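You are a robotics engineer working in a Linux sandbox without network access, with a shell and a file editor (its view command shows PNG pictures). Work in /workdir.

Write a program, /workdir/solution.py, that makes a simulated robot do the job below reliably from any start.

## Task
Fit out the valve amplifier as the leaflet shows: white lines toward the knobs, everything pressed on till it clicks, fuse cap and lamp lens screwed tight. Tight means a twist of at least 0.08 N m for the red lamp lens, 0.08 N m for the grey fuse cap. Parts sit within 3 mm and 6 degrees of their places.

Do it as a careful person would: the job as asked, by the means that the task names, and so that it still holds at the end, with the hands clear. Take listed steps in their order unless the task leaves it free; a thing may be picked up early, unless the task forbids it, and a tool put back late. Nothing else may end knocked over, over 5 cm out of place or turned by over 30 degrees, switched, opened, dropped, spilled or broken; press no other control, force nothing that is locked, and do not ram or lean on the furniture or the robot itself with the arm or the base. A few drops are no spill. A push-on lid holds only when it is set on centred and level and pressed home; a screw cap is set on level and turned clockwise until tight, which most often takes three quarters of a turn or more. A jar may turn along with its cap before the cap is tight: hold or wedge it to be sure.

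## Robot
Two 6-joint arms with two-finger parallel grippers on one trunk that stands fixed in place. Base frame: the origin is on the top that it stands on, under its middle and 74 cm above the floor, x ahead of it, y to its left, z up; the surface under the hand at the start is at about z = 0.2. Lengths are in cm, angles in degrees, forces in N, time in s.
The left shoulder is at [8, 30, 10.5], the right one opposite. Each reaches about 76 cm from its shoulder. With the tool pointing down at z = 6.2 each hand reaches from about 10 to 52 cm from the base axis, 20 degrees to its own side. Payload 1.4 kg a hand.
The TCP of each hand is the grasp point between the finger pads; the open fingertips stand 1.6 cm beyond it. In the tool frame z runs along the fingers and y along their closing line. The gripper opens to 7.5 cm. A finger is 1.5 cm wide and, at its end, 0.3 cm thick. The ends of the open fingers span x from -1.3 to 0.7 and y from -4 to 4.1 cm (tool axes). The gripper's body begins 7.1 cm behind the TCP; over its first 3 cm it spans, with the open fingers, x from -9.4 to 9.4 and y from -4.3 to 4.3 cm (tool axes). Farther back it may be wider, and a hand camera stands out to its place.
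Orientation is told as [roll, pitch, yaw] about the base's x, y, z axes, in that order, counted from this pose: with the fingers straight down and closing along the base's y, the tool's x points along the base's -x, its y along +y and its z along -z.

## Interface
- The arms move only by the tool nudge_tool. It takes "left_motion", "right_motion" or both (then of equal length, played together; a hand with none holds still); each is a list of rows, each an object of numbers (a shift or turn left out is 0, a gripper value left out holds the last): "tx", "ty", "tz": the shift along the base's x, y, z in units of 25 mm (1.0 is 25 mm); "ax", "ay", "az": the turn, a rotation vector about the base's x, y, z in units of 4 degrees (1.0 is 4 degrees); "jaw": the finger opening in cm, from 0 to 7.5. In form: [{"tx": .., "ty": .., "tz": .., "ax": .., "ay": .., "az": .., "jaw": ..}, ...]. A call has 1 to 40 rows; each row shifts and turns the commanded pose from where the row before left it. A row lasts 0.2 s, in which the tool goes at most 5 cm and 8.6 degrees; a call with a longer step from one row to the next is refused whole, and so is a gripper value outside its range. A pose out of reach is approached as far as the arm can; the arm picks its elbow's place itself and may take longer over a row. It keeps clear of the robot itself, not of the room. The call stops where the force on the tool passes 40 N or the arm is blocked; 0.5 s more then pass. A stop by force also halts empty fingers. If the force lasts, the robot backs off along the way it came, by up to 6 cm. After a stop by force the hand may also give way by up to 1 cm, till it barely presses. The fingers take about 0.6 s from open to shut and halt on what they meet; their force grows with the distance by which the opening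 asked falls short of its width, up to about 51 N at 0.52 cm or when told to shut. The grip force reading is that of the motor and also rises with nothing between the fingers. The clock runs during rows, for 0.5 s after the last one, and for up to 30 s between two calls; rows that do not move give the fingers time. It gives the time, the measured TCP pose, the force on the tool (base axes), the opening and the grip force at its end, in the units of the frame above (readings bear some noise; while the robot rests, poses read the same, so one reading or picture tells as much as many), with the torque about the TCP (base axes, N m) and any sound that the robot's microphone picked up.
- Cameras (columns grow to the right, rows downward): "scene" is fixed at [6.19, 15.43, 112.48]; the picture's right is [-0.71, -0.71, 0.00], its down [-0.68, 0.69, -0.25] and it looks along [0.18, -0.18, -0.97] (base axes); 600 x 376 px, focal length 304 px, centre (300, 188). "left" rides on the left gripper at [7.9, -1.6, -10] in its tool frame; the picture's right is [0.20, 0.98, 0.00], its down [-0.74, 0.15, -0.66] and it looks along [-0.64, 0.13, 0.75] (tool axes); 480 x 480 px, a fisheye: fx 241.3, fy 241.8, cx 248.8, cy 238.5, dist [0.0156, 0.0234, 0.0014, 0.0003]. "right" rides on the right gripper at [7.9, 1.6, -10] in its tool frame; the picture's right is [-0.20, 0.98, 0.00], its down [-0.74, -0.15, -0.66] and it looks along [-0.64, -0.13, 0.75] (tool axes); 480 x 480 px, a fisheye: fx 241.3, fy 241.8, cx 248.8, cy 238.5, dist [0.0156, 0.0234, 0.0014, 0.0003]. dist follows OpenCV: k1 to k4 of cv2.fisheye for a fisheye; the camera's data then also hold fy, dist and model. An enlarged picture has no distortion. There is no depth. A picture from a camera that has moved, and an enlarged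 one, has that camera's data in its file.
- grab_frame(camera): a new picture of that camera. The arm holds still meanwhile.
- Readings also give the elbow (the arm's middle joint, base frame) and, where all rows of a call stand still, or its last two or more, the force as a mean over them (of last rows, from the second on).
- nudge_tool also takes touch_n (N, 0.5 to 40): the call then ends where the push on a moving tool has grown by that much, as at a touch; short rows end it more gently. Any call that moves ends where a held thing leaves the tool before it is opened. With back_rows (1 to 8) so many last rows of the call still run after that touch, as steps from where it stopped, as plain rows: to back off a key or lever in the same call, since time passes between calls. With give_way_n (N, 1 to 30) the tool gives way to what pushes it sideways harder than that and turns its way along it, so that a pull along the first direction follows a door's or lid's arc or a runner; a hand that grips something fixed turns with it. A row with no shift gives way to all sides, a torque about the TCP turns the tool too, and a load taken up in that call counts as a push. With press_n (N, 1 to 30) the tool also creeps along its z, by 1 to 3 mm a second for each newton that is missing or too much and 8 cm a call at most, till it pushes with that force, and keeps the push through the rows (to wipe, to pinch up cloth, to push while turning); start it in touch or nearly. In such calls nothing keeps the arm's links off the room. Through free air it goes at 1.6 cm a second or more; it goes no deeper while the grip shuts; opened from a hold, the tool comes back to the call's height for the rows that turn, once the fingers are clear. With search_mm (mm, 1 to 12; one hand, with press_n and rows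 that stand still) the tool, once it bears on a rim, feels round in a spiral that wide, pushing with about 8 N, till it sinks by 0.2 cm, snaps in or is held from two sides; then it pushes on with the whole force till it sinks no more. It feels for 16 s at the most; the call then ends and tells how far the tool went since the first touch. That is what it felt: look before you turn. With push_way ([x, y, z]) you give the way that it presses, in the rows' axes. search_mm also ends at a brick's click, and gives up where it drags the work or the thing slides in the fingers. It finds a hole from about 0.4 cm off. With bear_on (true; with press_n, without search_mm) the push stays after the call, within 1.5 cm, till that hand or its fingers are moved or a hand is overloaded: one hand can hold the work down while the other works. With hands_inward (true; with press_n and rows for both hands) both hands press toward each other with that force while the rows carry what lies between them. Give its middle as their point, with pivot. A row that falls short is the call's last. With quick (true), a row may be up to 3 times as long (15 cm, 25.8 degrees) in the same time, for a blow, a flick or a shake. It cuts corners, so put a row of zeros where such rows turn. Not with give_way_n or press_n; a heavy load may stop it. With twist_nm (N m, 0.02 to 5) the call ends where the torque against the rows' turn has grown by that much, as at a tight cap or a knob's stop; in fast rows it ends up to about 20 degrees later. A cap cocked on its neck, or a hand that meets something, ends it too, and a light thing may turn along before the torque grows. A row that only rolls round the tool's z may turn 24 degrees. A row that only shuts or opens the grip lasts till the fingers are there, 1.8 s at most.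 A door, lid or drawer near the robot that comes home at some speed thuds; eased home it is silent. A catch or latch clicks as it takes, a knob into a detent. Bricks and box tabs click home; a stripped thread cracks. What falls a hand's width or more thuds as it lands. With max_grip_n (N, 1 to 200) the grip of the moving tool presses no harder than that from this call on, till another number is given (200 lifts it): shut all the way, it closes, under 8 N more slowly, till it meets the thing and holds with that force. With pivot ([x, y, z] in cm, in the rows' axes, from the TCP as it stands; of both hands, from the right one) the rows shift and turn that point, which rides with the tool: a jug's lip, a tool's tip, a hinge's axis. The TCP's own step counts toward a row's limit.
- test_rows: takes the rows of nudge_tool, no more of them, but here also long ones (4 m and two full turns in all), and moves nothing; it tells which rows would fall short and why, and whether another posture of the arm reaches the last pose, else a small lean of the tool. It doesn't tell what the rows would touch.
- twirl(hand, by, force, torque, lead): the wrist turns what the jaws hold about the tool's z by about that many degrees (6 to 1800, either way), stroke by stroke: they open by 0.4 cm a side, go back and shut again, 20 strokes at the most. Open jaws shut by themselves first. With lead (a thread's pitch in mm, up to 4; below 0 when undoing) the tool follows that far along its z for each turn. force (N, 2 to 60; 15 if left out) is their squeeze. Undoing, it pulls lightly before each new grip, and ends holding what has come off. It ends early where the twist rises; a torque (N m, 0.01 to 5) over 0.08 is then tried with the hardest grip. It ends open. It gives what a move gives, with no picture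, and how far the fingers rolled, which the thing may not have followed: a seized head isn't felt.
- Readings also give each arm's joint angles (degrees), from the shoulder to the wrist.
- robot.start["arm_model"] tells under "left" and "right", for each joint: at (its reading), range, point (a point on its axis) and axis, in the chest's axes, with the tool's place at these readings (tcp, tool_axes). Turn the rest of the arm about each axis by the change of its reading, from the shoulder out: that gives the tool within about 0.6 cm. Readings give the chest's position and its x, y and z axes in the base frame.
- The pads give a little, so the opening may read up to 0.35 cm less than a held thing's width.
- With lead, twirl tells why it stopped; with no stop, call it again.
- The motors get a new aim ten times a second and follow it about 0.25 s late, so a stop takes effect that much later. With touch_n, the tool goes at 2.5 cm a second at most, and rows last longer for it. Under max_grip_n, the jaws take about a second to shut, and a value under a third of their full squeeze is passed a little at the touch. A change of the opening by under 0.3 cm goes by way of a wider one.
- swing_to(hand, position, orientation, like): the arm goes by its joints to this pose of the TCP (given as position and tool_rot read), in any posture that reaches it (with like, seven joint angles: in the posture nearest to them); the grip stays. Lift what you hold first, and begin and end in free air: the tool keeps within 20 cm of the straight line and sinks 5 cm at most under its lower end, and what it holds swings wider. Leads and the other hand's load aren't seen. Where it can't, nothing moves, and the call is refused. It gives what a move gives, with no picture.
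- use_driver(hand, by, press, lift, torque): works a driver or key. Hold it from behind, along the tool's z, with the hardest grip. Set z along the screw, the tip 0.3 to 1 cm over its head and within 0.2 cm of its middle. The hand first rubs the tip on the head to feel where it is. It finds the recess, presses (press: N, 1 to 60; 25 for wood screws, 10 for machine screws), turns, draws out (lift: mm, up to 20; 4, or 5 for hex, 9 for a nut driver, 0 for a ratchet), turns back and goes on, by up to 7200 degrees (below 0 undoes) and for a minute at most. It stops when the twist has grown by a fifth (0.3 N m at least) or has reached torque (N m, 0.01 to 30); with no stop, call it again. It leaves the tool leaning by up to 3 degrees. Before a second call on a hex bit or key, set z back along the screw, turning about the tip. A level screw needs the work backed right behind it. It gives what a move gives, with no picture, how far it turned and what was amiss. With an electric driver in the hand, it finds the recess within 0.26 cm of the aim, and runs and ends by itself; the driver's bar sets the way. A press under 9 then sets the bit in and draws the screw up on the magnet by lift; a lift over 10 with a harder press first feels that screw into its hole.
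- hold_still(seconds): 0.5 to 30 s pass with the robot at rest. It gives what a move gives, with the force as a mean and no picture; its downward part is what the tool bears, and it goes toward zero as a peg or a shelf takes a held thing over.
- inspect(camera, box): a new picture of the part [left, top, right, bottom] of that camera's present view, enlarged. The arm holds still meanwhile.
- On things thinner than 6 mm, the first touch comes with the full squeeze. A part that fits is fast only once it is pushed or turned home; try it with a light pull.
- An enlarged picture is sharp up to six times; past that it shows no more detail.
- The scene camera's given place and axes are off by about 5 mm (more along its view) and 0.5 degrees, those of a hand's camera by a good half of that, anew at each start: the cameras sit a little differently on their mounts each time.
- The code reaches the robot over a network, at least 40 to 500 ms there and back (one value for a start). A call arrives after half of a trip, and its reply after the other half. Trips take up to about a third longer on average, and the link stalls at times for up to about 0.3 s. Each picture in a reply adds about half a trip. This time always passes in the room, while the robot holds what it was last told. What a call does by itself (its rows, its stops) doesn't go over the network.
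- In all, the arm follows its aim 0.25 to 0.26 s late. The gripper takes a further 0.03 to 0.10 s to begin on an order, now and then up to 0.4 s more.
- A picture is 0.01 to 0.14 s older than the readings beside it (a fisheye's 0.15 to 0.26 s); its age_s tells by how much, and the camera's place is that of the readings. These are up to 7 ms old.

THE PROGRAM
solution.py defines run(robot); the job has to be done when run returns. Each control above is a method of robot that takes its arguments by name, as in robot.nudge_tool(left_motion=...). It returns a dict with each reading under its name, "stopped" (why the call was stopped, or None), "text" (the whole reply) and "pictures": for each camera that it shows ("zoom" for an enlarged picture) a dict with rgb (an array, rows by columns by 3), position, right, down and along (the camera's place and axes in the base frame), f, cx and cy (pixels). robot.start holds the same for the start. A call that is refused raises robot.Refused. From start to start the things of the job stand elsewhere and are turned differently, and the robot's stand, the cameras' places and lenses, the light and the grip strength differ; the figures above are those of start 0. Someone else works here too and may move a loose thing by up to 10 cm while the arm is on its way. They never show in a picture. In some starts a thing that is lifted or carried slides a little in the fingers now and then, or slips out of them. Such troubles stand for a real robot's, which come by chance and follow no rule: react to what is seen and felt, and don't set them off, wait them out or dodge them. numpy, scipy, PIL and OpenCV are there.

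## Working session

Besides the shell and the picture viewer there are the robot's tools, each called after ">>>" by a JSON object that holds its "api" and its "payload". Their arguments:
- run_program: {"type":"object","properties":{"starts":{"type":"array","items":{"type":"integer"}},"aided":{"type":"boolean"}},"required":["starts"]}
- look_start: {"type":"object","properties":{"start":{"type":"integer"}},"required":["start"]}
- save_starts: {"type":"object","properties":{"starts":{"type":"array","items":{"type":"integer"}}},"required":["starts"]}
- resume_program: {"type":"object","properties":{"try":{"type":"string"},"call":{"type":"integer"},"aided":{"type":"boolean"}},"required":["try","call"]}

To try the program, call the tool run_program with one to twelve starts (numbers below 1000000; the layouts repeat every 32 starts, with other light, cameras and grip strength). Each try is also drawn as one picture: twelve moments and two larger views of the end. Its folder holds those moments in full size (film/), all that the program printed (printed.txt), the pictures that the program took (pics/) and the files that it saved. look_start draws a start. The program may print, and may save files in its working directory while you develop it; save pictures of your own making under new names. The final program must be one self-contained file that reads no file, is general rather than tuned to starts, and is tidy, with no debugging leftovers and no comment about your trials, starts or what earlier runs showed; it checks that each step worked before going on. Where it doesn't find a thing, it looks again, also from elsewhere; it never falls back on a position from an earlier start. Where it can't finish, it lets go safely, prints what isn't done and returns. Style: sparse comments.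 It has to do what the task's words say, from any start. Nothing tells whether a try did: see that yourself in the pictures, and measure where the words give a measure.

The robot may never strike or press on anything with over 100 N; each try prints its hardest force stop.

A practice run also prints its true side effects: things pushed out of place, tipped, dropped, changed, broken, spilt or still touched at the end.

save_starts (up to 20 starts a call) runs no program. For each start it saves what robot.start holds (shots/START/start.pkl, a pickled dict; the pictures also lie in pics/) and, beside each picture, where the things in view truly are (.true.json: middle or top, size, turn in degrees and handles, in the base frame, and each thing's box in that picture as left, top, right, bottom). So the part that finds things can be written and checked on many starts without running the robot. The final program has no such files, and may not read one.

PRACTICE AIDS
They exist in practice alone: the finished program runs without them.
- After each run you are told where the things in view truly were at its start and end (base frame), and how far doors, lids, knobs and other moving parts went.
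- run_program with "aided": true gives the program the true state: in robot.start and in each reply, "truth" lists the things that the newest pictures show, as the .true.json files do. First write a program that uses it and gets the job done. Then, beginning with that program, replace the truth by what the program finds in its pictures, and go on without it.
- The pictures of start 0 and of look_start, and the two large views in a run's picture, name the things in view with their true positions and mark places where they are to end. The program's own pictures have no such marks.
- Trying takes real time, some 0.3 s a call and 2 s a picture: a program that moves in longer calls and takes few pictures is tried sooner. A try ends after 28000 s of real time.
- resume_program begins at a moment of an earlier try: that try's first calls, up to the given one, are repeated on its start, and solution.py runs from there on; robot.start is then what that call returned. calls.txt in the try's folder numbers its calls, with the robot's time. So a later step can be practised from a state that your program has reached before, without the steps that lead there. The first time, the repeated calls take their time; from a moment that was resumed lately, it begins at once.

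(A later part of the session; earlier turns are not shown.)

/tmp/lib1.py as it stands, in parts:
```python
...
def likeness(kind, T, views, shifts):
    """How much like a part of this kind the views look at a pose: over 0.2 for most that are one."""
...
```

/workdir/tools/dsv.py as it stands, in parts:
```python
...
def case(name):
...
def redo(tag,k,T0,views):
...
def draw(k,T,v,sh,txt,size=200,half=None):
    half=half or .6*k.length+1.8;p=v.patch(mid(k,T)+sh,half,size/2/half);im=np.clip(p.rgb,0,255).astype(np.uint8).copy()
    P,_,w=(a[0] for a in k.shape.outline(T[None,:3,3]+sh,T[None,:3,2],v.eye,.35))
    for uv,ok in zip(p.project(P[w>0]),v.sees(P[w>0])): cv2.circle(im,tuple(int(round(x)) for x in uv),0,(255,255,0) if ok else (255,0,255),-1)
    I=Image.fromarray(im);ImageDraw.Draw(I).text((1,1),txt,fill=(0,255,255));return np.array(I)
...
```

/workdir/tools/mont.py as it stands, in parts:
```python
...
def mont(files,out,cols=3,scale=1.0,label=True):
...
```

```bash
cd /workdir; awk -F'[[ ]' '$2>=100 && $2<=122' runs/033_start84/log.txt | cut -c1-900 | head -20;  awk -F'[[ ]' '$2>=460 && $2<=635' runs/033_start84/log.txt | cut -c1-200 | head -60
```

```text
[100 140s p40]     verify 1 B[19.5 28.7 2.2]L40 proof 0.11 (23/11) sh [.05 -.35 -.78]  ERR[-4.3 -4.5 -.2] tilt95/84
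[103 143s p41]     verify 1 C[-23.9 14.5 1.9]L-68 proof 0.37 (70/35) sh [.02 .02 -.15]  ERR[.0 -.0 .1] tilt89/90
[106 148s p42]     verify 1 can[7.9 -21.9 4.3] proof 0.33 (63/49) sh [.03 .02 .08]  ERR[.1 -.0 -.0] tilt0/0
[109 152s p43]     verify 1 f[-9.7 22.9 1.8] proof 0.19 (70/21) sh [.07 -.04 .01]  ERR[.0 -.1 .0] tilt2/0
[112 155s p44]     verify 1 T[-3.2 18.0 5.1] proof 0.15 (50/29) sh [.05 -.01 -.07]  ERR[.2 -.1 -.1] tilt13/14 yaw-2
[115 158s p45]     verify 1 B[3.2 23.0 6.4] proof 0.10 (47/22) sh [.07 .01 -.04]  ERR[.2 .0 -.0] tilt1/0 yaw-171
[118 162s p46]     verify 1 lens[14.3 -11.0 1.0] proof 0.19 (70/20) sh [.09 .11 -.10]  ERR[.1 .0 -.1] tilt1/0
[121 166s p47]     verify 1 cap[-21.0 1.0 1.2] proof 0.34 (80/33) sh [-.03 -.01 -.09]  ERR[.0 -.0 .0] tilt0/0
[121 166s p47]   FOUND C[-13.1 35.0 4.5]0.00 C[-23.9 14.6 1.8]L-670.00 r[-17.6 15.2 4.0]0.00 r[-16.3 9.1 4.0]0.00 can[-5.7 -21.0 4.3]0.00 can[8.0 -21.8 4.4]0.00 B[15.6 24.7 1.8]L-1360.00 ERR[-4.3 -4.5 -.2] tilt95/84 B[3.4 23.0 6.4]0.00 T[-3.1 17.9 5.1]0.00 f[-9.6 22.9 1.8]0.00 lens[14.5 -10.8 1.0]0.00 cap[-21.1 1.0 1.2]0.00 K[2.2 -20.9 1.1]0.00 k[9.1 -39.3 1.1]0.00 k[17.8 -27.8 1.1]0.00
[121 166s p47]  RAKE lens[14.5 -10.8 1.0]
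[121 166s p47]  study lens[14.5 -10.8 1.0]
[460 683s p109]     reg [.12 -.04 -.04] 0.59 way [-.6 .4 .7]
[460 683s p109]     reg [.08 -.04 -.02] 0.59 way [-.5 -.7 .5]
[460 683s p109]     measure 2 [-.07 .03 -.00][.4 .1 .0] 0.47 sh [-.00 .01 .02] [.00 -.01 -.02]  ERR[-.0 -.0 .1] tilt1/1 yaw-0
[460 683s p109]     line True 0.9 unseen 0 yaw1
[465 690s p109]   TEXT nudge_tool None ['heard: snap']
[466 691s p109]   press True dip:0.49 2:0.05
[471 695s p111]     check 2 [.00 -.00 .02][-.1 .1 .0] 0.43 sh [.05 .06 .08] [.11 -.24 .07]  ERR[.0 .0 -.0] tilt0/0 yaw1
[471 695s p111]   IN B True
[471 695s p111]   SEATED B [-.0 .0 .0] yaw -1.0 tilt 0 fitted True
[471 695s p111] STEP 7 B cpu49 real1083
[471 695s p111]  study B[15.6 24.7 1.8]L-136
[475 700s p113]     study 2 [-4.47 -3.64 -.01][-.4 -.2 177.8] proof -0.10 (31/2) sh [.02 .02 -.00] [-.24 -.18 .07]  ERR[-.2 -.4 -.1] tilt94/84
[475 700s p113]     line True -118.5 unseen 0 tilt94/84
[475 700s p113]  pick B[19.7 28.8 1.9]L40 left turn30 tilt120 h8.9 jaw+2.4 cost 19.6 RELAY
[478 707s p114]     pick 1 [.17 -.19 -.08][.6 -.5 2.5] proof -0.16 (20/26) sh [.36 .31 -.38]  ERR[-.2 -.4 -.2] tilt93/84
[478 707s p114]  SNAG the big brown valve is not where it was @ persist:2309 <lambda>:2537 fit:2318 fetch:2222 pick:1973
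[492 731s p118]   survey 200 4
[495 736s p119]     verify 1 B[19.4 29.0 2.1]L45 proof -0.03 (26/11) sh [.18 .11 -.18]  ERR[-.1 -.1 .0] tilt86/84
[498 740s p120]     verify 2 B[19.4 29.0 2.1]L45 proof -0.01 (24/16) sh [.09 .08 -.25] [.15 .06 .03]  ERR[-.0 -.0 .0] tilt84/84
[501 743s p121]     verify 1 B[20.4 26.2 2.2]L-14 proof -0.09 (35/5) sh [-.10 .03 -.00]  ERR[.4 -2.9 .1] tilt92/84
[504 747s p122]     verify 1 B[17.8 24.7 2.2]L69 proof -0.25 (17/2) sh [-.04 -.01 -.21]  ERR[-2.1 -4.5 .1] tilt93/84
[507 751s p123]     verify 1 B[16.2 30.2 2.2]L116 proof -0.14 (24/3) sh [.16 .03 .11]  ERR[-1.1 -3.7 .3] tilt90/84
[507 751s p123]   FOUND B?
[543 792s p143]   survey 1291 20
[546 802s p144]     verify 1 B[-33.0 7.6 5.9] proof -0.39 (22/2) sh [.01 -.15 -.27]  ERR[-33.8 7.2 -6.3] tilt6/0 yaw-179
[546 802s p144]   FOUND B?
[581 855s p162]   survey 1291 18
[584 865s p163]     verify 1 B[11.8 16.0 5.9] proof -0.53 (24/0) sh [-.01 .11 -.06]  ERR[-8.2 -13.0 3.9] tilt18/84 yaw-51
[587 870s p164]     verify 1 B[13.6 24.3 5.9] proof -0.34 (32/1) sh [.04 -.09 .19]  ERR[-6.2 -5.1 3.9] tilt2/84 yaw-51
[587 870s p164]   FOUND B?
[626 923s p183]   survey 1291 19
[629 932s p184]     verify 1 B[5.0 7.9 8.3]L-97 proof -0.18 (20/2) sh [.01 -.10 .18]  ERR[4.4 8.9 -3.7] tilt86/0
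[632 936s p185]     verify 1 B[11.4 -5.3 12.0] proof -0.53 (19/0) sh [-.06 -.12 -.02]  ERR[10.5 -5.7 -.2] tilt3/0 yaw-179
[632 936s p185]   FOUND B?
[632 936s p185] FAILED 7 no big brown valve is to be seen
[632 936s p185] STEP 8 T cpu81 real1395
[632 936s p185]  study T[-3.1 17.9 5.1]
```

```bash
cd /workdir; cat tools/sv.py; cat tools/ds.py; cat tools/dsv.py; cat tools/ds2.py; cat src/shape.py
```

```text
import sys,glob;sys.path[:0]=['/tmp','tools']
from lib1 import *
from mont import mont
from yc import YC
def tpose(t,yc):
    k=NAMES[t['name']];tilt=t.get('tilt') or 0
    R=spin(2,t['yaw']-90) if tilt<30 else spin(2,t['yaw']-90)@spin(1,tilt)
    return k,pose(R,np.array(t['centre'])-[35,yc,0]-R[:,2]*k.length/2),tilt
def load(run,f='data'):
    d=pickle.load(open(run+'/'+f+'.pkl','rb'));n=int(run.split('start')[1]);yc=YC[n%32]
    return [unpack(v) for v in d['views']],[tpose(t,yc) for t in d['truth'] if t['name'] in NAMES],d
def load_old(run):
    d=pickle.load(open(run+'/data2.pkl','rb'));yc=d['yc'];V=[]
    for s in d['survey']:
        v=unpack(s[1]);v.screens=chassis_solids()+bench_solids()+body_solids(pose(p=(-35,-yc,0)));v.doubt=.3 if s[0]=='scene' else .12
        for h in SIDE:
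            J=chain(h,s[2][h])[1]-[35,yc,0];v.screens+=[rod(a,b,5) for a,b in zip(J[:2],J[1:])]
        V.append(v)
    return V,[tpose(t,yc) for t in d['truth'] if t['name'] in NAMES],d
def all_sets():
    for r in sorted(glob.glob('runs/015_*/data2.pkl')): yield (r[5:-10],)+load_old(r[:-10])
    for r in ['runs/019_start%d'%n for n in (32,33,34,35)]: yield (r[5:],)+load(r)
    for r in sorted(glob.glob('runs/*/survey.pkl')): yield (r[5:-11],)+load(r[:-11],'survey')
KINDS=(CAPACITOR,SMALL,TALL,BIG,CAN,CAP,LENS,BIG_KNOB,KNOB,FUSE);KN={k.name:k for k in KINDS};SN=dict(zip(KINDS,'C r T B can cap lens K k f'.split()))
def records(run,tags=None):
    with open(run+'/views.pkl','rb') as f:
        while True:
            try: r=pickle.load(f)
            except (EOFError,pickle.UnpicklingError): return
            if tags is None or r[1] in tags: yield r
def ycof(run): return YC[int(run.split('start')[1].split('_')[0])%32]
def mid(k,T): return apply(T,(0,0,k.length/2))
def tdist(k,T,truth,yc):
    L=[mid(k,T)-(np.array(t['centre'])-[35,yc,0]) for t in truth or [] if NAMES.get(t['name']) is k]
    return min(L,key=np.linalg.norm) if L else np.ones(3)*99
def cam_of(v):
    if v.doubt==.07: return 'S'
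    f=[s for s in v.screens if len(s.half)==3 and abs(s.half[0]-1.15)<.01 and np.linalg.norm(s.T[:3,3]-v.eye)<17]
    f.sort(key=lambda s:abs(apply(inv(s.T),v.eye)[0]-8.3)+abs(apply(inv(s.T),v.eye)[2]+11.1))
    return 'L' if f and f[0].T[:3,1]@(v.eye-(f[0].T[:3,3]+f[1].T[:3,3])/2)<0 else 'R'
import os
CASTS=pickle.load(open('/tmp/casts.pkl','rb')) if os.path.exists('/tmp/casts.pkl') else {}
def uncast(name,V):
    for v in V:
        if not v.cast.any(): v.cast=CASTS.get((name.rsplit('_',1)[0],cam_of(v)),v.cast)
    return V
# one small file per scrutinise call: /tmp/ds/N.pkl
from sv import *
import os
os.makedirs('/tmp/ds',exist_ok=True);idx=[]
for f in sorted(glob.glob('runs/*/views.pkl')):
    run=f[:-10];yc=ycof(run)
    if int(run[5:8])<24: continue
    for n,tag,views,a,truth in records(run,('pick','study','verify')):
        if len(a)<3 or len(a[2])!=3 or np.ndim(a[2][0]): continue
        k=KN[a[0]];T0,(proof,T,sh)=a[1],a[2]
        name='%s_%d'%(run[5:].replace('start',''),n)
        e0,e1=tdist(k,T0,truth,yc),tdist(k,T,truth,yc)
        p='/tmp/ds/%s.pkl'%name
        if not os.path.exists(p): pickle.dump((tag,k.name,T0,views,truth,yc),open(p,'wb'))
        idx.append((name,tag,SN[k],T0[2,2]<.9,proof,np.linalg.norm(e0),np.linalg.norm(e1),len(views)))
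pickle.dump(idx,open('/tmp/ds/index','wb'));print(len(idx))
for s in SN.values():
    for ly in (0,1):
        for tag in ('pick','study','verify'):
            R=[r for r in idx if r[2]==s and r[3]==ly and r[1]==tag]
            if R:
                P=sorted(r[4] for r in R if r[5]<1.5);N=sorted(r[4] for r in R if r[5]>=1.5)
                print(s,ly,tag,len(P),np.array(P[:5]),'med %.2f'%np.median(P or [0]),'| neg',len(N),np.array(N[-3:]))
from sv import *
from PIL import Image,ImageDraw
IDX=pickle.load(open('/tmp/ds/index','rb'))
def case(name):
    tag,k,T0,views,truth,yc=pickle.load(open('/tmp/ds/%s.pkl'%name,'rb'));return tag,KN[k],T0,uncast(name,[unpack(v) for v in views]),truth,yc
def redo(tag,k,T0,views):
    return prove(k,T0,views,at_rest(k,T0,0.05,0.05,0.5),1.5) if tag=='pick' else scrutinise(k,T0,views)
def draw(k,T,v,sh,txt,size=200,half=None):
    half=half or .6*k.length+1.8;p=v.patch(mid(k,T)+sh,half,size/2/half);im=np.clip(p.rgb,0,255).astype(np.uint8).copy()
    P,_,w=(a[0] for a in k.shape.outline(T[None,:3,3]+sh,T[None,:3,2],v.eye,.35))
    for uv,ok in zip(p.project(P[w>0]),v.sees(P[w>0])): cv2.circle(im,tuple(int(round(x)) for x in uv),0,(255,255,0) if ok else (255,0,255),-1)
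    I=Image.fromarray(im);ImageDraw.Draw(I).text((1,1),txt,fill=(0,255,255));return np.array(I)
if __name__=='__main__':
    ims=[]
    for r in IDX:
        if r[5]<1.5 and r[4]<-.035 or r[5]>1.5 and r[4]>-.035:
            tag,k,T0,V,truth,yc=case(r[0]);proof,T,sh=redo(tag,k,T0,V)
            ims.append(draw(k,T,V[-1],sh[-1],'%s %s%d %s\n%.2f L%.2f e%.1f>%.1f'%(r[0],r[1][0],len(V),r[2],proof,likeness(k,T,V,sh),r[5],r[6]),176))
    mont(ims,'/tmp/a.png',8);print(len(ims))
from dsv import *
from multiprocessing import Pool
def one(r):
    tag,k,T0,V,truth,yc=case(r[0]);proof,T,sh=redo(tag,k,T0,V);L=likeness(k,T,V,sh)
    return r[:4]+(proof,r[5],np.linalg.norm(tdist(k,T,truth,yc)),r[7],L,proof+k.least_share-.1*math.log(L/.15+1e-3))
if __name__=='__main__':
    idx=Pool(2).map(one,IDX);pickle.dump(idx,open('/tmp/ds/index2','wb'))
    for s in SN.values():
        for ly in (0,1):
            R=[r for r in idx if r[2]==s and r[3]==ly]
            if R:
                P=sorted((r for r in R if r[6]<.8),key=lambda r:r[4]);N=sorted((r for r in R if r[6]>=.8),key=lambda r:-r[4]);f=lambda r:'%s%.2f(%d/%d)'%(r[1][0],r[4],100*r[9],100*r[8])
                print(s,ly,len(P),*map(f,P[:4]),'med',*map(f,P[len(P)//2:][:1]),'| neg',len(N),*[f(r)+'e%.1f'%r[6] for r in N[:3]])
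    print([(r[0],r[2],round(r[5],1)) for r in idx if r[1]=='pick' and r[5]>1.5])


class Shape:
    """A round thing as a camera sees it; s runs along its axis.

    rings are (s, radius, weight), flanks (weight, s, radius, s, radius, ...), opaque stretches (s, s, radius)."""

    def __init__(self, rings, flanks, opaque):
        self.rings, self.flanks, self.opaque = rings, flanks, opaque
        self.tables = {}

    def table(self, spacing):
        if spacing not in self.tables:
            rows = []
            for s, r, weight in self.rings:
                count = max(6, round(2 * math.pi * r / spacing))
                rows += [(s, r, 2 * math.pi * (k + 0.5) / count, 0, 0, weight) for k in range(count)]
            for weight, *line in self.flanks:
                s, r = np.array(line, float).reshape(-1, 2).T
                run = np.r_[0, np.cumsum(np.hypot(np.diff(s), np.diff(r)))]
                count = max(1, round(run[-1] / spacing))
                for at in (np.arange(count) + 0.5) / count * run[-1]:
                    slope = (np.diff(r) / np.diff(s))[np.searchsorted(run, at) - 1]
                    rows += [(np.interp(at, run, s), np.interp(at, run, r), 0, slope, side, weight) for side in (1, -1)]
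            self.tables[spacing] = np.array(rows, np.float32).T
        return self.tables[spacing]

    def hidden(self, p, d):
        return np.any([behind(p, d, a + 0.03, b - 0.03, r - 0.04) for a, b, r in self.opaque], 0)

    def outline(self, foot, axis, eye, spacing):
        """For N poses: points on the visible edges, the directions across these edges, and weights."""
        s, r, angle, slope, side, weight = self.table(spacing)
        R, out, high = facing(foot, axis, eye)
        graze = (r + slope * (high - s)) / out
        cos = np.where(side == 0, np.cos(angle), np.clip(graze, -1, 1))
        sin = np.where(side == 0, np.sin(angle), side * np.sqrt(1 - cos * cos))
        p = np.stack([r * cos, r * sin, s + 0 * cos])
        d = np.stack([out - p[0], -p[1], high - p[2]])
        across = np.stack([cos, sin, np.where(side == 0, -(cos * d[0] + sin * d[1]) / (d[2] + 1e-6), -slope)], -1)
        weight = weight * ((side == 0) | (np.abs(graze) < 1)) * ~self.hidden(p, d)
        return foot[:, None] + np.moveaxis(p, 0, -1) @ R, unit(across) @ R, weight


class Cluster:
    """Several shapes that stand at fixed offsets from one foot."""

    def __init__(self, members):
        self.members = members

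    def outline(self, foot, axis, eye, spacing):
        outlines = [shape.outline(foot + offset, axis, eye, spacing) for shape, offset in self.members]
        return [np.concatenate(each, 1) for each in zip(*outlines)]


def near(T, shift, turn):
    """What is known of a pose that lies within about so many cm and degrees of T."""
    doubt = np.r_[np.broadcast_to(shift, 3), np.broadcast_to(turn, 3)]
    return lambda X: difference(T, X) / doubt


def facing(foot, axis, eye):
    """Axes (as rows) of round things with x toward the eye, and the eye's distance from and along each axis."""
    high = ((eye - foot) * axis).sum(-1, keepdims=True)
    x = eye - foot - high * axis + 1e-6
    out = np.linalg.norm(x, axis=-1, keepdims=True)
    return np.stack([x / out, np.cross(axis, x / out), axis], 1), out, high


def edge_profiles(view, P, across, step, span):
    """The change of colour at each of 2 * span + 1 steps across an outline."""
    uv = view.project(P)
    ahead = view.project(P + across * step) - uv
    aside = view.project(P + np.cross(across, unit(view.eye - P)) * step) - uv
    pixels = step * view.scale(P.mean(0))
    grid = (uv[:, None, None] + ahead[:, None, None] * np.arange(-span - 1, span + 2)[:, None, None]
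            + aside[:, None, None] * np.array([-1, 0, 1])[:, None] * max(1.5, 2 / pixels))
    tone = view.tones(grid, 0.7 * pixels).mean(2)
    return np.linalg.norm((tone[:, 2:] - tone[:, :-2]) / tone.mean(1, keepdims=True), axis=-1) / min(1.0, pixels)


def align(shape, views, T, known, reaches, spacing=0.2):
    """Moves a shape's pose onto the edges in the views; known(T) is what else is known, as weighted misfits.

    Each view may be off by its doubt. Returns the pose, the share of the outline that lies on edges,
    and how far the shape appears shifted in each view."""
    rng = np.random.default_rng(0)
    span, size, share = 10, 6 + 3 * len(views), 0.0
    doubt = np.repeat([view.doubt for view in views], 3)
    shifts = np.zeros(size - 6)
    for reach in reaches:
        J, rises, weights = [], [], []
        for k, view in enumerate(views):
            P, across, weight = (a[0] for a in shape.outline(T[None, :3, 3], T[None, :3, 2], view.eye, spacing))
            ok = (weight > 0) & view.sees(P)
            if ok.sum() > 5:
                P, across = P[ok], across[ok]
                step = max(reach / span, 0.4 / view.scale(P.mean(0)))
                rises.append(edge_profiles(view, P + shifts[3 * k:3 * k + 3], across, step, span))
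                J.append(np.c_[across, np.radians(np.cross(P - T[:3, 3], across)), np.kron(np.eye(len(views))[k], across)] / step)
                weights.append(weight[ok])
        if not J:
            return T, 0.0, shifts.reshape(-1, 3)
        J, rise, weight = np.concatenate(J), np.concatenate(rises), np.concatenate(weights)
        before, mid, after, rows = rise[:, :-2], rise[:, 1:-1], rise[:, 2:], np.arange(len(J))
        crest = (mid >= before) & (mid > after)
        at = np.arange(1 - span, span) + crest * 0.5 * (before - after) / (before - 2 * mid + after - 1e-9)
        strength = crest * mid / (0.5 * mid + 0.5 * mid.max(1, keepdims=True) + 0.04)
        miss = known(T)
        K = np.stack([known(nudged(T, d)) - miss for d in np.eye(6) * 0.01], 1) / 0.01
        K, miss = block_diag(K, np.diag(1 / doubt)), np.r_[miss, shifts / doubt]
        damping = (J.T @ J / len(J) + np.eye(size) * 0.1) / span ** 2
        spread = np.linalg.inv(K.T @ K + 8 * damping)
        x = -spread @ K.T @ miss
        if reach > 0.15:
            grid = np.arange(-span, span + 0.1, 0.5)
            gain = (strength[:, :, None] * np.exp(-0.5 * ((at[:, :, None] - grid) / 1.4) ** 2)).max(1)
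            gain[:, [0, -1]] = 0
            for _ in range(6):
                tries = x + rng.normal(size=(250, size)) @ np.linalg.cholesky(spread).T
                tries[0] = x
                cell = np.clip(np.rint((tries @ J.T + span) * 2), 0, len(grid) - 1).astype(int)
                score = gain[rows, cell] @ weight - 0.5 * ((tries @ K.T + miss) ** 2).sum(1)
                best = tries[np.argsort(-score)[:20]]
                x, spread = best[:8].mean(0), 0.4 * spread + 0.6 * np.cov(best.T)
        for width in (2.5, 2.0, 1.5, 1.2, 1.2):
            pull = strength * np.exp(-0.5 * ((at - (J @ x)[:, None]) / width) ** 2)
            aim, trust = at[rows, pull.argmax(1)], pull.max(1) * weight
            x = np.linalg.solve(0.3 * (J.T * trust) @ J + K.T @ K + damping, 0.3 * (J.T * trust) @ aim - K.T @ miss)
        T, shifts, share = nudged(T, x), shifts + x[6:], trust.sum() / weight.sum()
    return T, share, shifts.reshape(-1, 3)


def white_line(kind, views, T):
    """The turn about its axis that brings a pose's x onto the part's white line, or None; and the sides seen bare."""
    low, high, radius = kind.line
    angle, s = np.meshgrid(np.radians(np.arange(360)), np.linspace(low, high, 24), indexing="ij")
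    p = np.stack([radius * np.cos(angle), radius * np.sin(angle), s])
    P, half = apply(T, np.moveaxis(p, 0, -1)), round(math.degrees(0.18 / radius))
    best, turn, bare = 0.0, None, np.zeros(360, bool)
    for view in views:
        d = apply(inv(T), view.eye)[:, None, None] - p
        square = (d[0] * p[0] + d[1] * p[1]) / np.hypot(d[0], d[1]) / radius
        seen = (square > 0.25) & ~kind.shape.hidden(p, d) & view.sees(P)
        tone = np.log(view.tones(view.project(P), 0.7).min(-1))
        rise = (np.roll(tone, -4, 0) - np.roll(tone, 4, 0)) * (np.roll(seen, -4, 0) & np.roll(seen, 4, 0))
        rise = rise.sum(1) / np.maximum((rise != 0).sum(1), 5)
        score = np.sqrt(np.maximum(np.roll(rise, half), 0) * np.maximum(-np.roll(rise, -half), 0))
        top, plain = score.argmax(), (seen & (square > 0.35)).sum(1) >= 8
        bare |= np.roll(plain, half + 4) & np.roll(plain, -half - 4) & (view.scale(T[:3, 3]) > 22)
        if score[top] > 0.4 and score[top] * square[top, 0] > best:
            around = np.arange(-5, 6)
            pull = np.maximum(score[(top + around) % 360] - 0.6 * score[top], 0)
            best, turn = score[top] * square[top, 0], (top + pull @ around / pull.sum() + 180) % 360 - 180
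    return turn, bare
```

```bash
cd /workdir; export OMP_NUM_THREADS=1; ls /tmp/ds | wc -l; cd /workdir; PYTHONPATH=tools python3 tools/ds.py | head -50; cat > /tmp/v.py <<'E'
from dsv import *
ims=[]
for n in sys.argv[1:]:
    tag,k,T0,V,truth,yc=case(n);proof,T,sh=redo(tag,k,T0,V)
    for v,s in zip(V,sh):
        ims.append(draw(k,T,v,s,'%s %.2f L%.2f'%(n,proof,likeness(k,T,V,sh)),380))
mont(ims,'/tmp/a.png',3)
E
rm -f /tmp/a.png; PYTHONPATH=tools python3 /tmp/v.py 033_84_100 033_84_475 033_84_478 033_84_498
```

```text
859Traceback (most recent call last):
  File "/workdir/tools/ds.py", line 2, in <module>
    from sv import *
  File "/workdir/tools/sv.py", line 2, in <module>
    from lib1 import *
  File "/tmp/lib1.py", line 5, in <module>
    import cv2
ModuleNotFoundError: No module named 'cv2'
Traceback (most recent call last):
  File "/tmp/v.py", line 1, in <module>
    from dsv import *
  File "/workdir/tools/dsv.py", line 1, in <module>
    from sv import *
  File "/workdir/tools/sv.py", line 2, in <module>
    from lib1 import *
  File "/tmp/lib1.py", line 5, in <module>
    import cv2
ModuleNotFoundError: No module named 'cv2'
```

View /tmp/a.png

```text
The path /tmp/a.png does not exist. Please provide a valid path.
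```

```bash
cd /workdir; export OMP_NUM_THREADS=1; echo $PYTHONPATH; python3 tools/ds.py | head -60 | grep -E "^B|^T|^r|^[0-9]"; cp /tmp/v.py tools/v.py
rm -f /tmp/a.png; python3 tools/v.py 033_84_100 033_84_475 033_84_478 033_84_498
```

```text
2432
r 0 pick 79 [0.   0.04 0.05 0.07 0.08] med 0.23 | neg 2 [0.14 0.18]
r 0 study 91 [0.09 0.12 0.14 0.14 0.15] med 0.24 | neg 3 [0.12 0.15 0.17]
r 0 verify 18 [-0.71  0.13  0.14  0.15  0.17] med 0.23 | neg 13 [-0.45 -0.39 -0.09]
r 1 pick 28 [0.09 0.12 0.12 0.12 0.14] med 0.20 | neg 2 [-0.07  0.07]
r 1 study 27 [0.1  0.11 0.13 0.13 0.13] med 0.17 | neg 3 [0.02 0.18 0.19]
r 1 verify 10 [-0.19  0.07  0.09  0.14  0.15] med 0.15 | neg 8 [-0.08  0.1   0.16]
T 0 pick 54 [0.03 0.07 0.1  0.12 0.12] med 0.18 | neg 1 [0.28]
T 0 study 26 [0.02 0.12 0.13 0.14 0.18] med 0.23 | neg 0 []
T 0 verify 12 [-0.06  0.02  0.12  0.15  0.15] med 0.17 | neg 60 [-0.15 -0.13 -0.12]
T 1 pick 49 [-0.75  0.03  0.03  0.06  0.06] med 0.19 | neg 1 [-0.53]
T 1 study 53 [-0.23 -0.21  0.06  0.08  0.09] med 0.16 | neg 1 [0.14]
T 1 verify 40 [-0.27 -0.2  -0.19 -0.18 -0.12] med 0.11 | neg 33 [0.02 0.03 0.06]
B 0 pick 79 [-0.67 -0.58 -0.49 -0.46 -0.26] med 0.11 | neg 0 []
B 0 study 56 [-0.34 -0.08 -0.02  0.02  0.05] med 0.17 | neg 2 [-0.47 -0.37]
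B 0 verify 22 [-0.57 -0.03 -0.01  0.07  0.07] med 0.15 | neg 24 [-0.27 -0.27 -0.22]
B 1 pick 99 [-0.16 -0.16 -0.02 -0.01  0.  ] med 0.11 | neg 1 [0.09]
B 1 study 98 [-0.01  0.01  0.02  0.03  0.03] med 0.12 | neg 4 [-0.29 -0.1   0.07]
B 1 verify 63 [-0.16 -0.1  -0.05 -0.03 -0.01] med 0.12 | neg 35 [-0.03  0.11  0.15]
```

View /tmp/a.png

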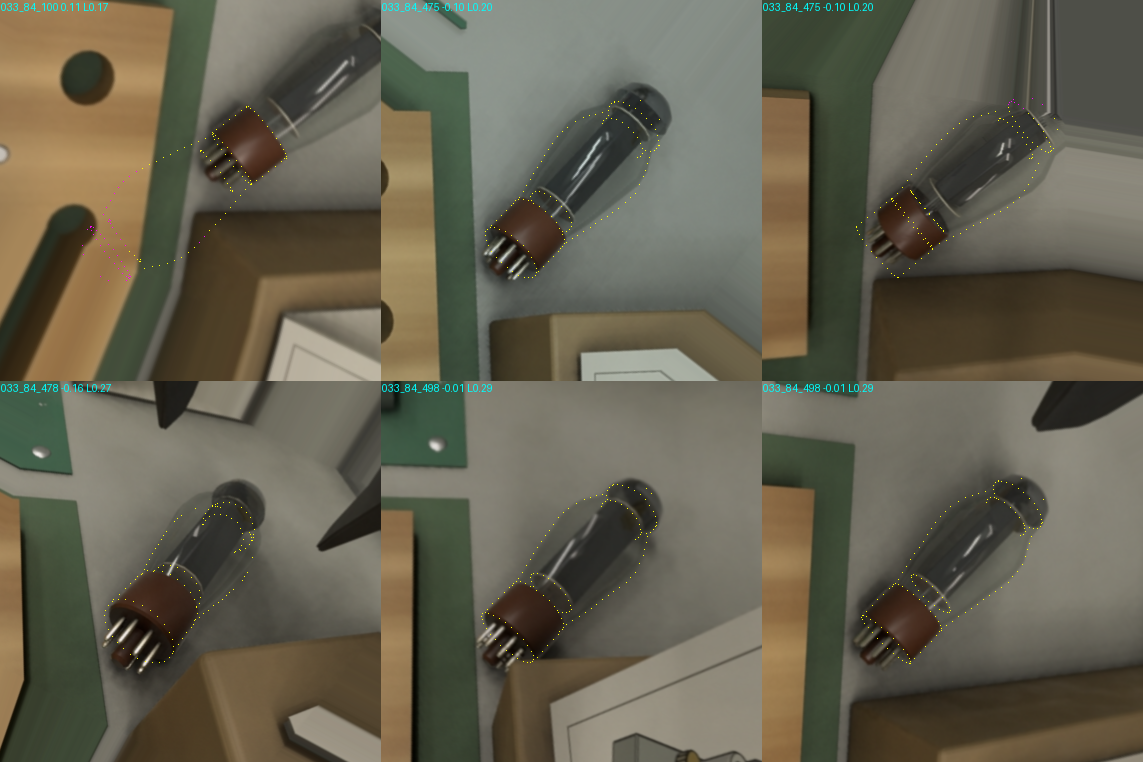

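```bash
cd /workdir; awk -F'[[ ]' '$2>=0 && $2<=240' runs/033_start93/log.txt | cut -c1-170 | head -60; cat tools/id0.py tools/id1.py tools/id2.py
```

```text
[7 10s p3] rack [-.08 -.17 .00][.0 .0 .0]
[56 72s p19] cal right 6
[81 103s p27] cal left 8
[119 165s p45]   survey 1143 18
[122 187s p46]     verify 1 T[22.8 40.6 1.8]L129 proof 0.05 (42/21) sh [.11 .12 -.14]  ERR[.3 .2 -.0] tilt90/90
[126 193s p47]     verify 2 T[22.8 40.6 1.8]L129 proof 0.12 (49/27) sh [-.02 .07 -.03] [.16 .03 -.08]  ERR[.3 .2 .0] tilt90/90
[129 197s p48]     verify 1 f[-9.7 22.8 1.8] proof -0.24 (43/4) sh [-.11 -.00 .12]  ERR[-.3 -.2 .0] tilt3/0
[132 201s p49]     verify 1 r[-27.6 5.5 4.0] proof -0.71 (10/0) sh [.00 -.08 -.21]  ERR[-.0 -.2 .1] tilt2/0 yaw-3
[136 211s p50]     verify 1 K[2.1 -29.3 1.1] proof -0.84 (17/0) sh [.25 .04 .06]  ERR[-1.0 3.9 -.1] tilt1/0
[139 215s p51]     verify 1 can[-22.2 -13.7 4.3] proof -0.44 (13/3) sh [.07 .11 -.23]  ERR[-.1 .4 .0] tilt4/0
[142 218s p52]     verify 1 B[2.7 34.8 2.1]L10 proof 0.15 (44/10) sh [.03 .10 .01]  ERR[.0 .1 .1] tilt85/85
[145 222s p53]     verify 1 k[19.4 -27.4 1.1] proof -0.87 (15/0) sh [.02 -.19 .13]  ERR[-.7 3.5 .1] tilt1/0
[149 226s p54]     verify 1 k[20.1 -31.3 1.1] proof -0.83 (15/0) sh [.12 .11 .25]  ERR[.3 .1 .1] tilt2/0
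[152 228s p55]     verify 1 cap[15.3 -27.3 1.2] proof -0.65 (21/0) sh [-.02 -.06 .01]  ERR[-.0 -.2 -.0] tilt1/0
[155 234s p56]     verify 1 can[-28.1 5.6 4.3] proof -0.29 (27/3) sh [-.01 -.28 -.31]  ERR[-6.2 19.0 .0] tilt4/0
[158 237s p57]     verify 1 can[-31.1 7.4 4.3] proof -0.31 (29/2) sh [.14 -.08 -.32]  ERR[-9.0 21.2 .0] tilt4/0
[161 244s p58]     verify 1 can[17.6 39.1 4.3] proof -0.44 (17/2) sh [.14 -.15 -.51]  ERR[39.8 52.7 -.0] tilt1/0
[164 246s p59]     verify 1 K[3.6 -33.2 1.1] proof -0.84 (17/0) sh [-.04 -.06 -.06]  ERR[.0 -.2 -.1] tilt2/0
[167 250s p60]     verify 1 K[-10.1 46.5 1.1] proof -0.18 (54/2) sh [.12 -.54 .03]  ERR[-13.4 78.6 -.1] tilt2/0
[170 252s p61]     verify 1 K[-3.1 44.3 1.1] proof -0.31 (46/1) sh [.07 -.17 .49]  ERR[-6.5 77.1 -.0] tilt2/0
[173 254s p62]     verify 1 k[2.7 -26.8 1.1] proof -0.72 (22/0) sh [-.13 -.04 .03]  ERR[-.2 -.1 -.1] tilt2/0
[176 256s p63]     verify 1 k[1.6 -28.6 1.1] proof -0.88 (16/0) sh [.29 -.01 .30]  ERR[-.5 -1.9 -.1] tilt1/0
[179 261s p64]     verify 1 r[-28.6 4.3 1.8]L-128 proof -0.19 (27/9) sh [.06 .22 -.14]  ERR[-1.2 -.3 -2.2] tilt86/0
[183 265s p65]     verify 1 r[-30.2 6.3 1.8]L165 proof -0.16 (24/6) sh [.30 -.01 .04]  ERR[-2.1 .8 -2.1] tilt90/0
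[186 269s p66]     verify 1 cap[2.9 48.5 1.2] proof -0.45 (25/3) sh [-.18 -.05 -.08]  ERR[-12.7 75.6 -.1] tilt1/0
[186 269s p66]   FOUND C[-5.6 35.0 4.5]0.00 C[17.9 25.6 4.5]0.00 r[-16.1 -.3 4.0]0.00 r? can? can? B[3.2 23.0 6.4]0.00 B[2.7 35.0 2.1]L100.00 T[23.0 40.8 1.7]L1280.00 f? 
[201 288s p73]   survey 200 7
[204 293s p74]     verify 1 f[-9.7 22.8 1.8] proof 0.23 (75/19) sh [-.01 .06 .04]  ERR[-.1 -.1 .0] tilt1/0
[207 297s p75]     verify 1 can[11.5 6.6 4.3] proof -0.14 (45/2) sh [-.28 -.00 .08]  ERR[14.6 31.2 -.0] tilt2/0
[210 300s p76]     verify 1 can[20.8 24.8 4.3] proof -0.59 (19/0) sh [-.09 .04 .37]  ERR[24.2 49.5 -.0] tilt4/0
[213 303s p77]     verify 1 can[11.8 -22.2 4.3] proof -0.72 (16/0) sh [.11 .05 .19]  ERR[15.6 2.4 -.0] tilt2/0
[216 306s p78]     verify 1 r[11.9 -6.4 4.0] proof -0.39 (24/1) sh [-.27 -.08 .36]  ERR[27.6 -6.3 .1] tilt3/0 yaw-158
[219 308s p79]     verify 1 can[13.9 -23.9 4.3] proof -0.67 (20/0) sh [.01 .16 .35]  ERR[17.5 .9 -.0] tilt2/0
[222 311s p80]     verify 1 r[13.1 -4.2 4.0] proof -0.66 (18/0) sh [.28 -.09 -.12]  ERR[29.7 -4.1 .1] tilt18/0 yaw-158
[225 314s p81]     verify 1 r[25.1 24.7 1.6]L165 proof -0.39 (17/1) sh [.12 .16 -.00]  ERR[40.5 25.5 -2.2] tilt82/0
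[228 317s p82]     verify 1 r[12.2 4.6 4.0] proof -0.45 (18/1) sh [-.27 .15 .09]  ERR[27.9 5.1 .1] tilt14/0 yaw-158
[231 321s p83]     verify 1 cap[.4 -16.1 1.2] proof -0.77 (16/0) sh [.19 -.11 .07]  ERR[-14.6 10.9 -.0] tilt1/0
[234 324s p84]     verify 1 cap[15.3 -27.3 1.2] proof -0.67 (20/0) sh [-.25 .04 -.27]  ERR[-.4 .0 -.1] tilt1/0
[237 327s p85]     verify 1 cap[21.3 25.2 1.2] proof -0.52 (31/0) sh [.01 -.21 .03]  ERR[6.0 52.0 -.0] tilt1/0
[237 327s p85]   FOUND r? can? can? f[-9.7 22.9 1.8]0.00 cap? K? k? k?
from sv import *
import os
os.makedirs('/tmp/id',exist_ok=True)
for f in sorted(glob.glob('runs/*/views.pkl')):
    run=f[:-10];yc=ycof(run)
    if int(run[5:8])<24: continue
    for n,tag,views,a,truth in records(run,('identify',)):
        name='%s_%d'%(run[5:].replace('start',''),n)
        if len(a)<5: continue
        if not os.path.exists('/tmp/id/%s.pkl'%name): pickle.dump((views,a,yc),open('/tmp/id/%s.pkl'%name,'wb'))
from dsv import *
import time
def load_id(name):
    views,(cells,fallen,stand,truth,parts),yc=pickle.load(open('/tmp/id/%s.pkl'%name,'rb'))
    V=uncast(name,[unpack(v) for v in views]);parts=[(KN[k],T) for k,T in parts]
    tr=[(NAMES[t['name']],np.array(t['centre'])-[35,yc,0],t.get('tilt') or 0) for t in truth if t['name'] in NAMES and 'cartr' not in t['name']]
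    tr=[t for i,t in enumerate(tr) if not any(u[0] is t[0] and np.linalg.norm(u[1]-t[1])<1.5 for u in tr[:i])]
    kinds=[k for k in KINDS if any(a is k and T is None for a,T in parts)]
    miss=[t for t in tr if t[0] in kinds and not any(a is t[0] and T is not None and np.linalg.norm(mid(a,T)-t[1])<2.5 for a,T in parts)]
    return V,cells,fallen,stand,parts,kinds,miss,tr
def evaluate(name):
    V,cells,fallen,stand,parts,kinds,miss,tr=load_id(name);t0=time.time()
    fixed=chassis_solids()+bench_solids()+body_solids(stand)+stud_solids();fixed=[s for s in fixed if s.high[2]>4]
    wanted=[(kind,lying) for kind in kinds for lying in (False,True) if kind is not FUSE and (fallen or kind.line or not lying)]
    def free(kind,T): return clearance(apply(T,kind.balls[None,-1:,:3]),np.zeros(1),fixed)[0]>-.1 and not any(overlap(kind,T,a,U) for a,U in parts if U is not None)
    found=[(k,*examine(k,T,V)) for k,T in propose(wanted,V,cells) if free(k,T)];out=[]
    for k,c,tilt in miss:
        if np.linalg.norm((cells-c)[:,:2],axis=1).min()>2.5 and len(cells)<=200: continue
        mine=[s for a,s,T in found if a is k and np.linalg.norm(mid(k,T)-c)<1.5]
        false=[s for a,s,T in found if a is k and min(np.linalg.norm(mid(k,T)-t[1]) for t in tr)>3]
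        s=max(mine,default=0)
        out.append((name,SN[k],c,tilt,s,sum(f>s for f in false),max(false,default=0),sum(v.sees(c+UP*(k.radius*.8))and v.scale(c)>4 for v in V)))
    return out
if __name__=='__main__':
    from multiprocessing import Pool
    names=[n for n in sorted(f[8:-4] for f in glob.glob('/tmp/id/*.pkl'))]
    R=sum(Pool(2).map(evaluate,names,1),[]);pickle.dump(R,open('/tmp/id1.pkl','wb'))
    print(len(names),len(R),sum(r[4]<.05 or r[5]>1 for r in R))
    for r in R:
        if r[4]<.05 or r[5]>1: print(r[0],r[1],np.round(r[2]),'t%d s%.2f rank%d f%.2f views%d'%r[3:])
from id1 import *
ims=[]
for name,s in (a.split(':') for a in sys.argv[1:]):
    V,cells,fallen,stand,parts,kinds,miss,tr=load_id(name);row=[]
    for k,c,tilt in [m for m in miss if SN[m[0]]==s][-1:]:
        for v in V:
            if v.sees(c+UP*(k.radius*.8)) and v.scale(c)>4:
                h=.6*k.length+3;I=Image.fromarray(np.clip(v.patch(c,h,80/h).rgb,0,255).astype(np.uint8));ImageDraw.Draw(I).text((1,1),'%s %.0f'%(name,v.scale(c)),fill=(0,255,255));row.append(np.array(I))
    ims+=(row+[np.zeros((9,9,3),np.uint8)]*8)[:8]
mont(ims,'/tmp/a.png',8)
```

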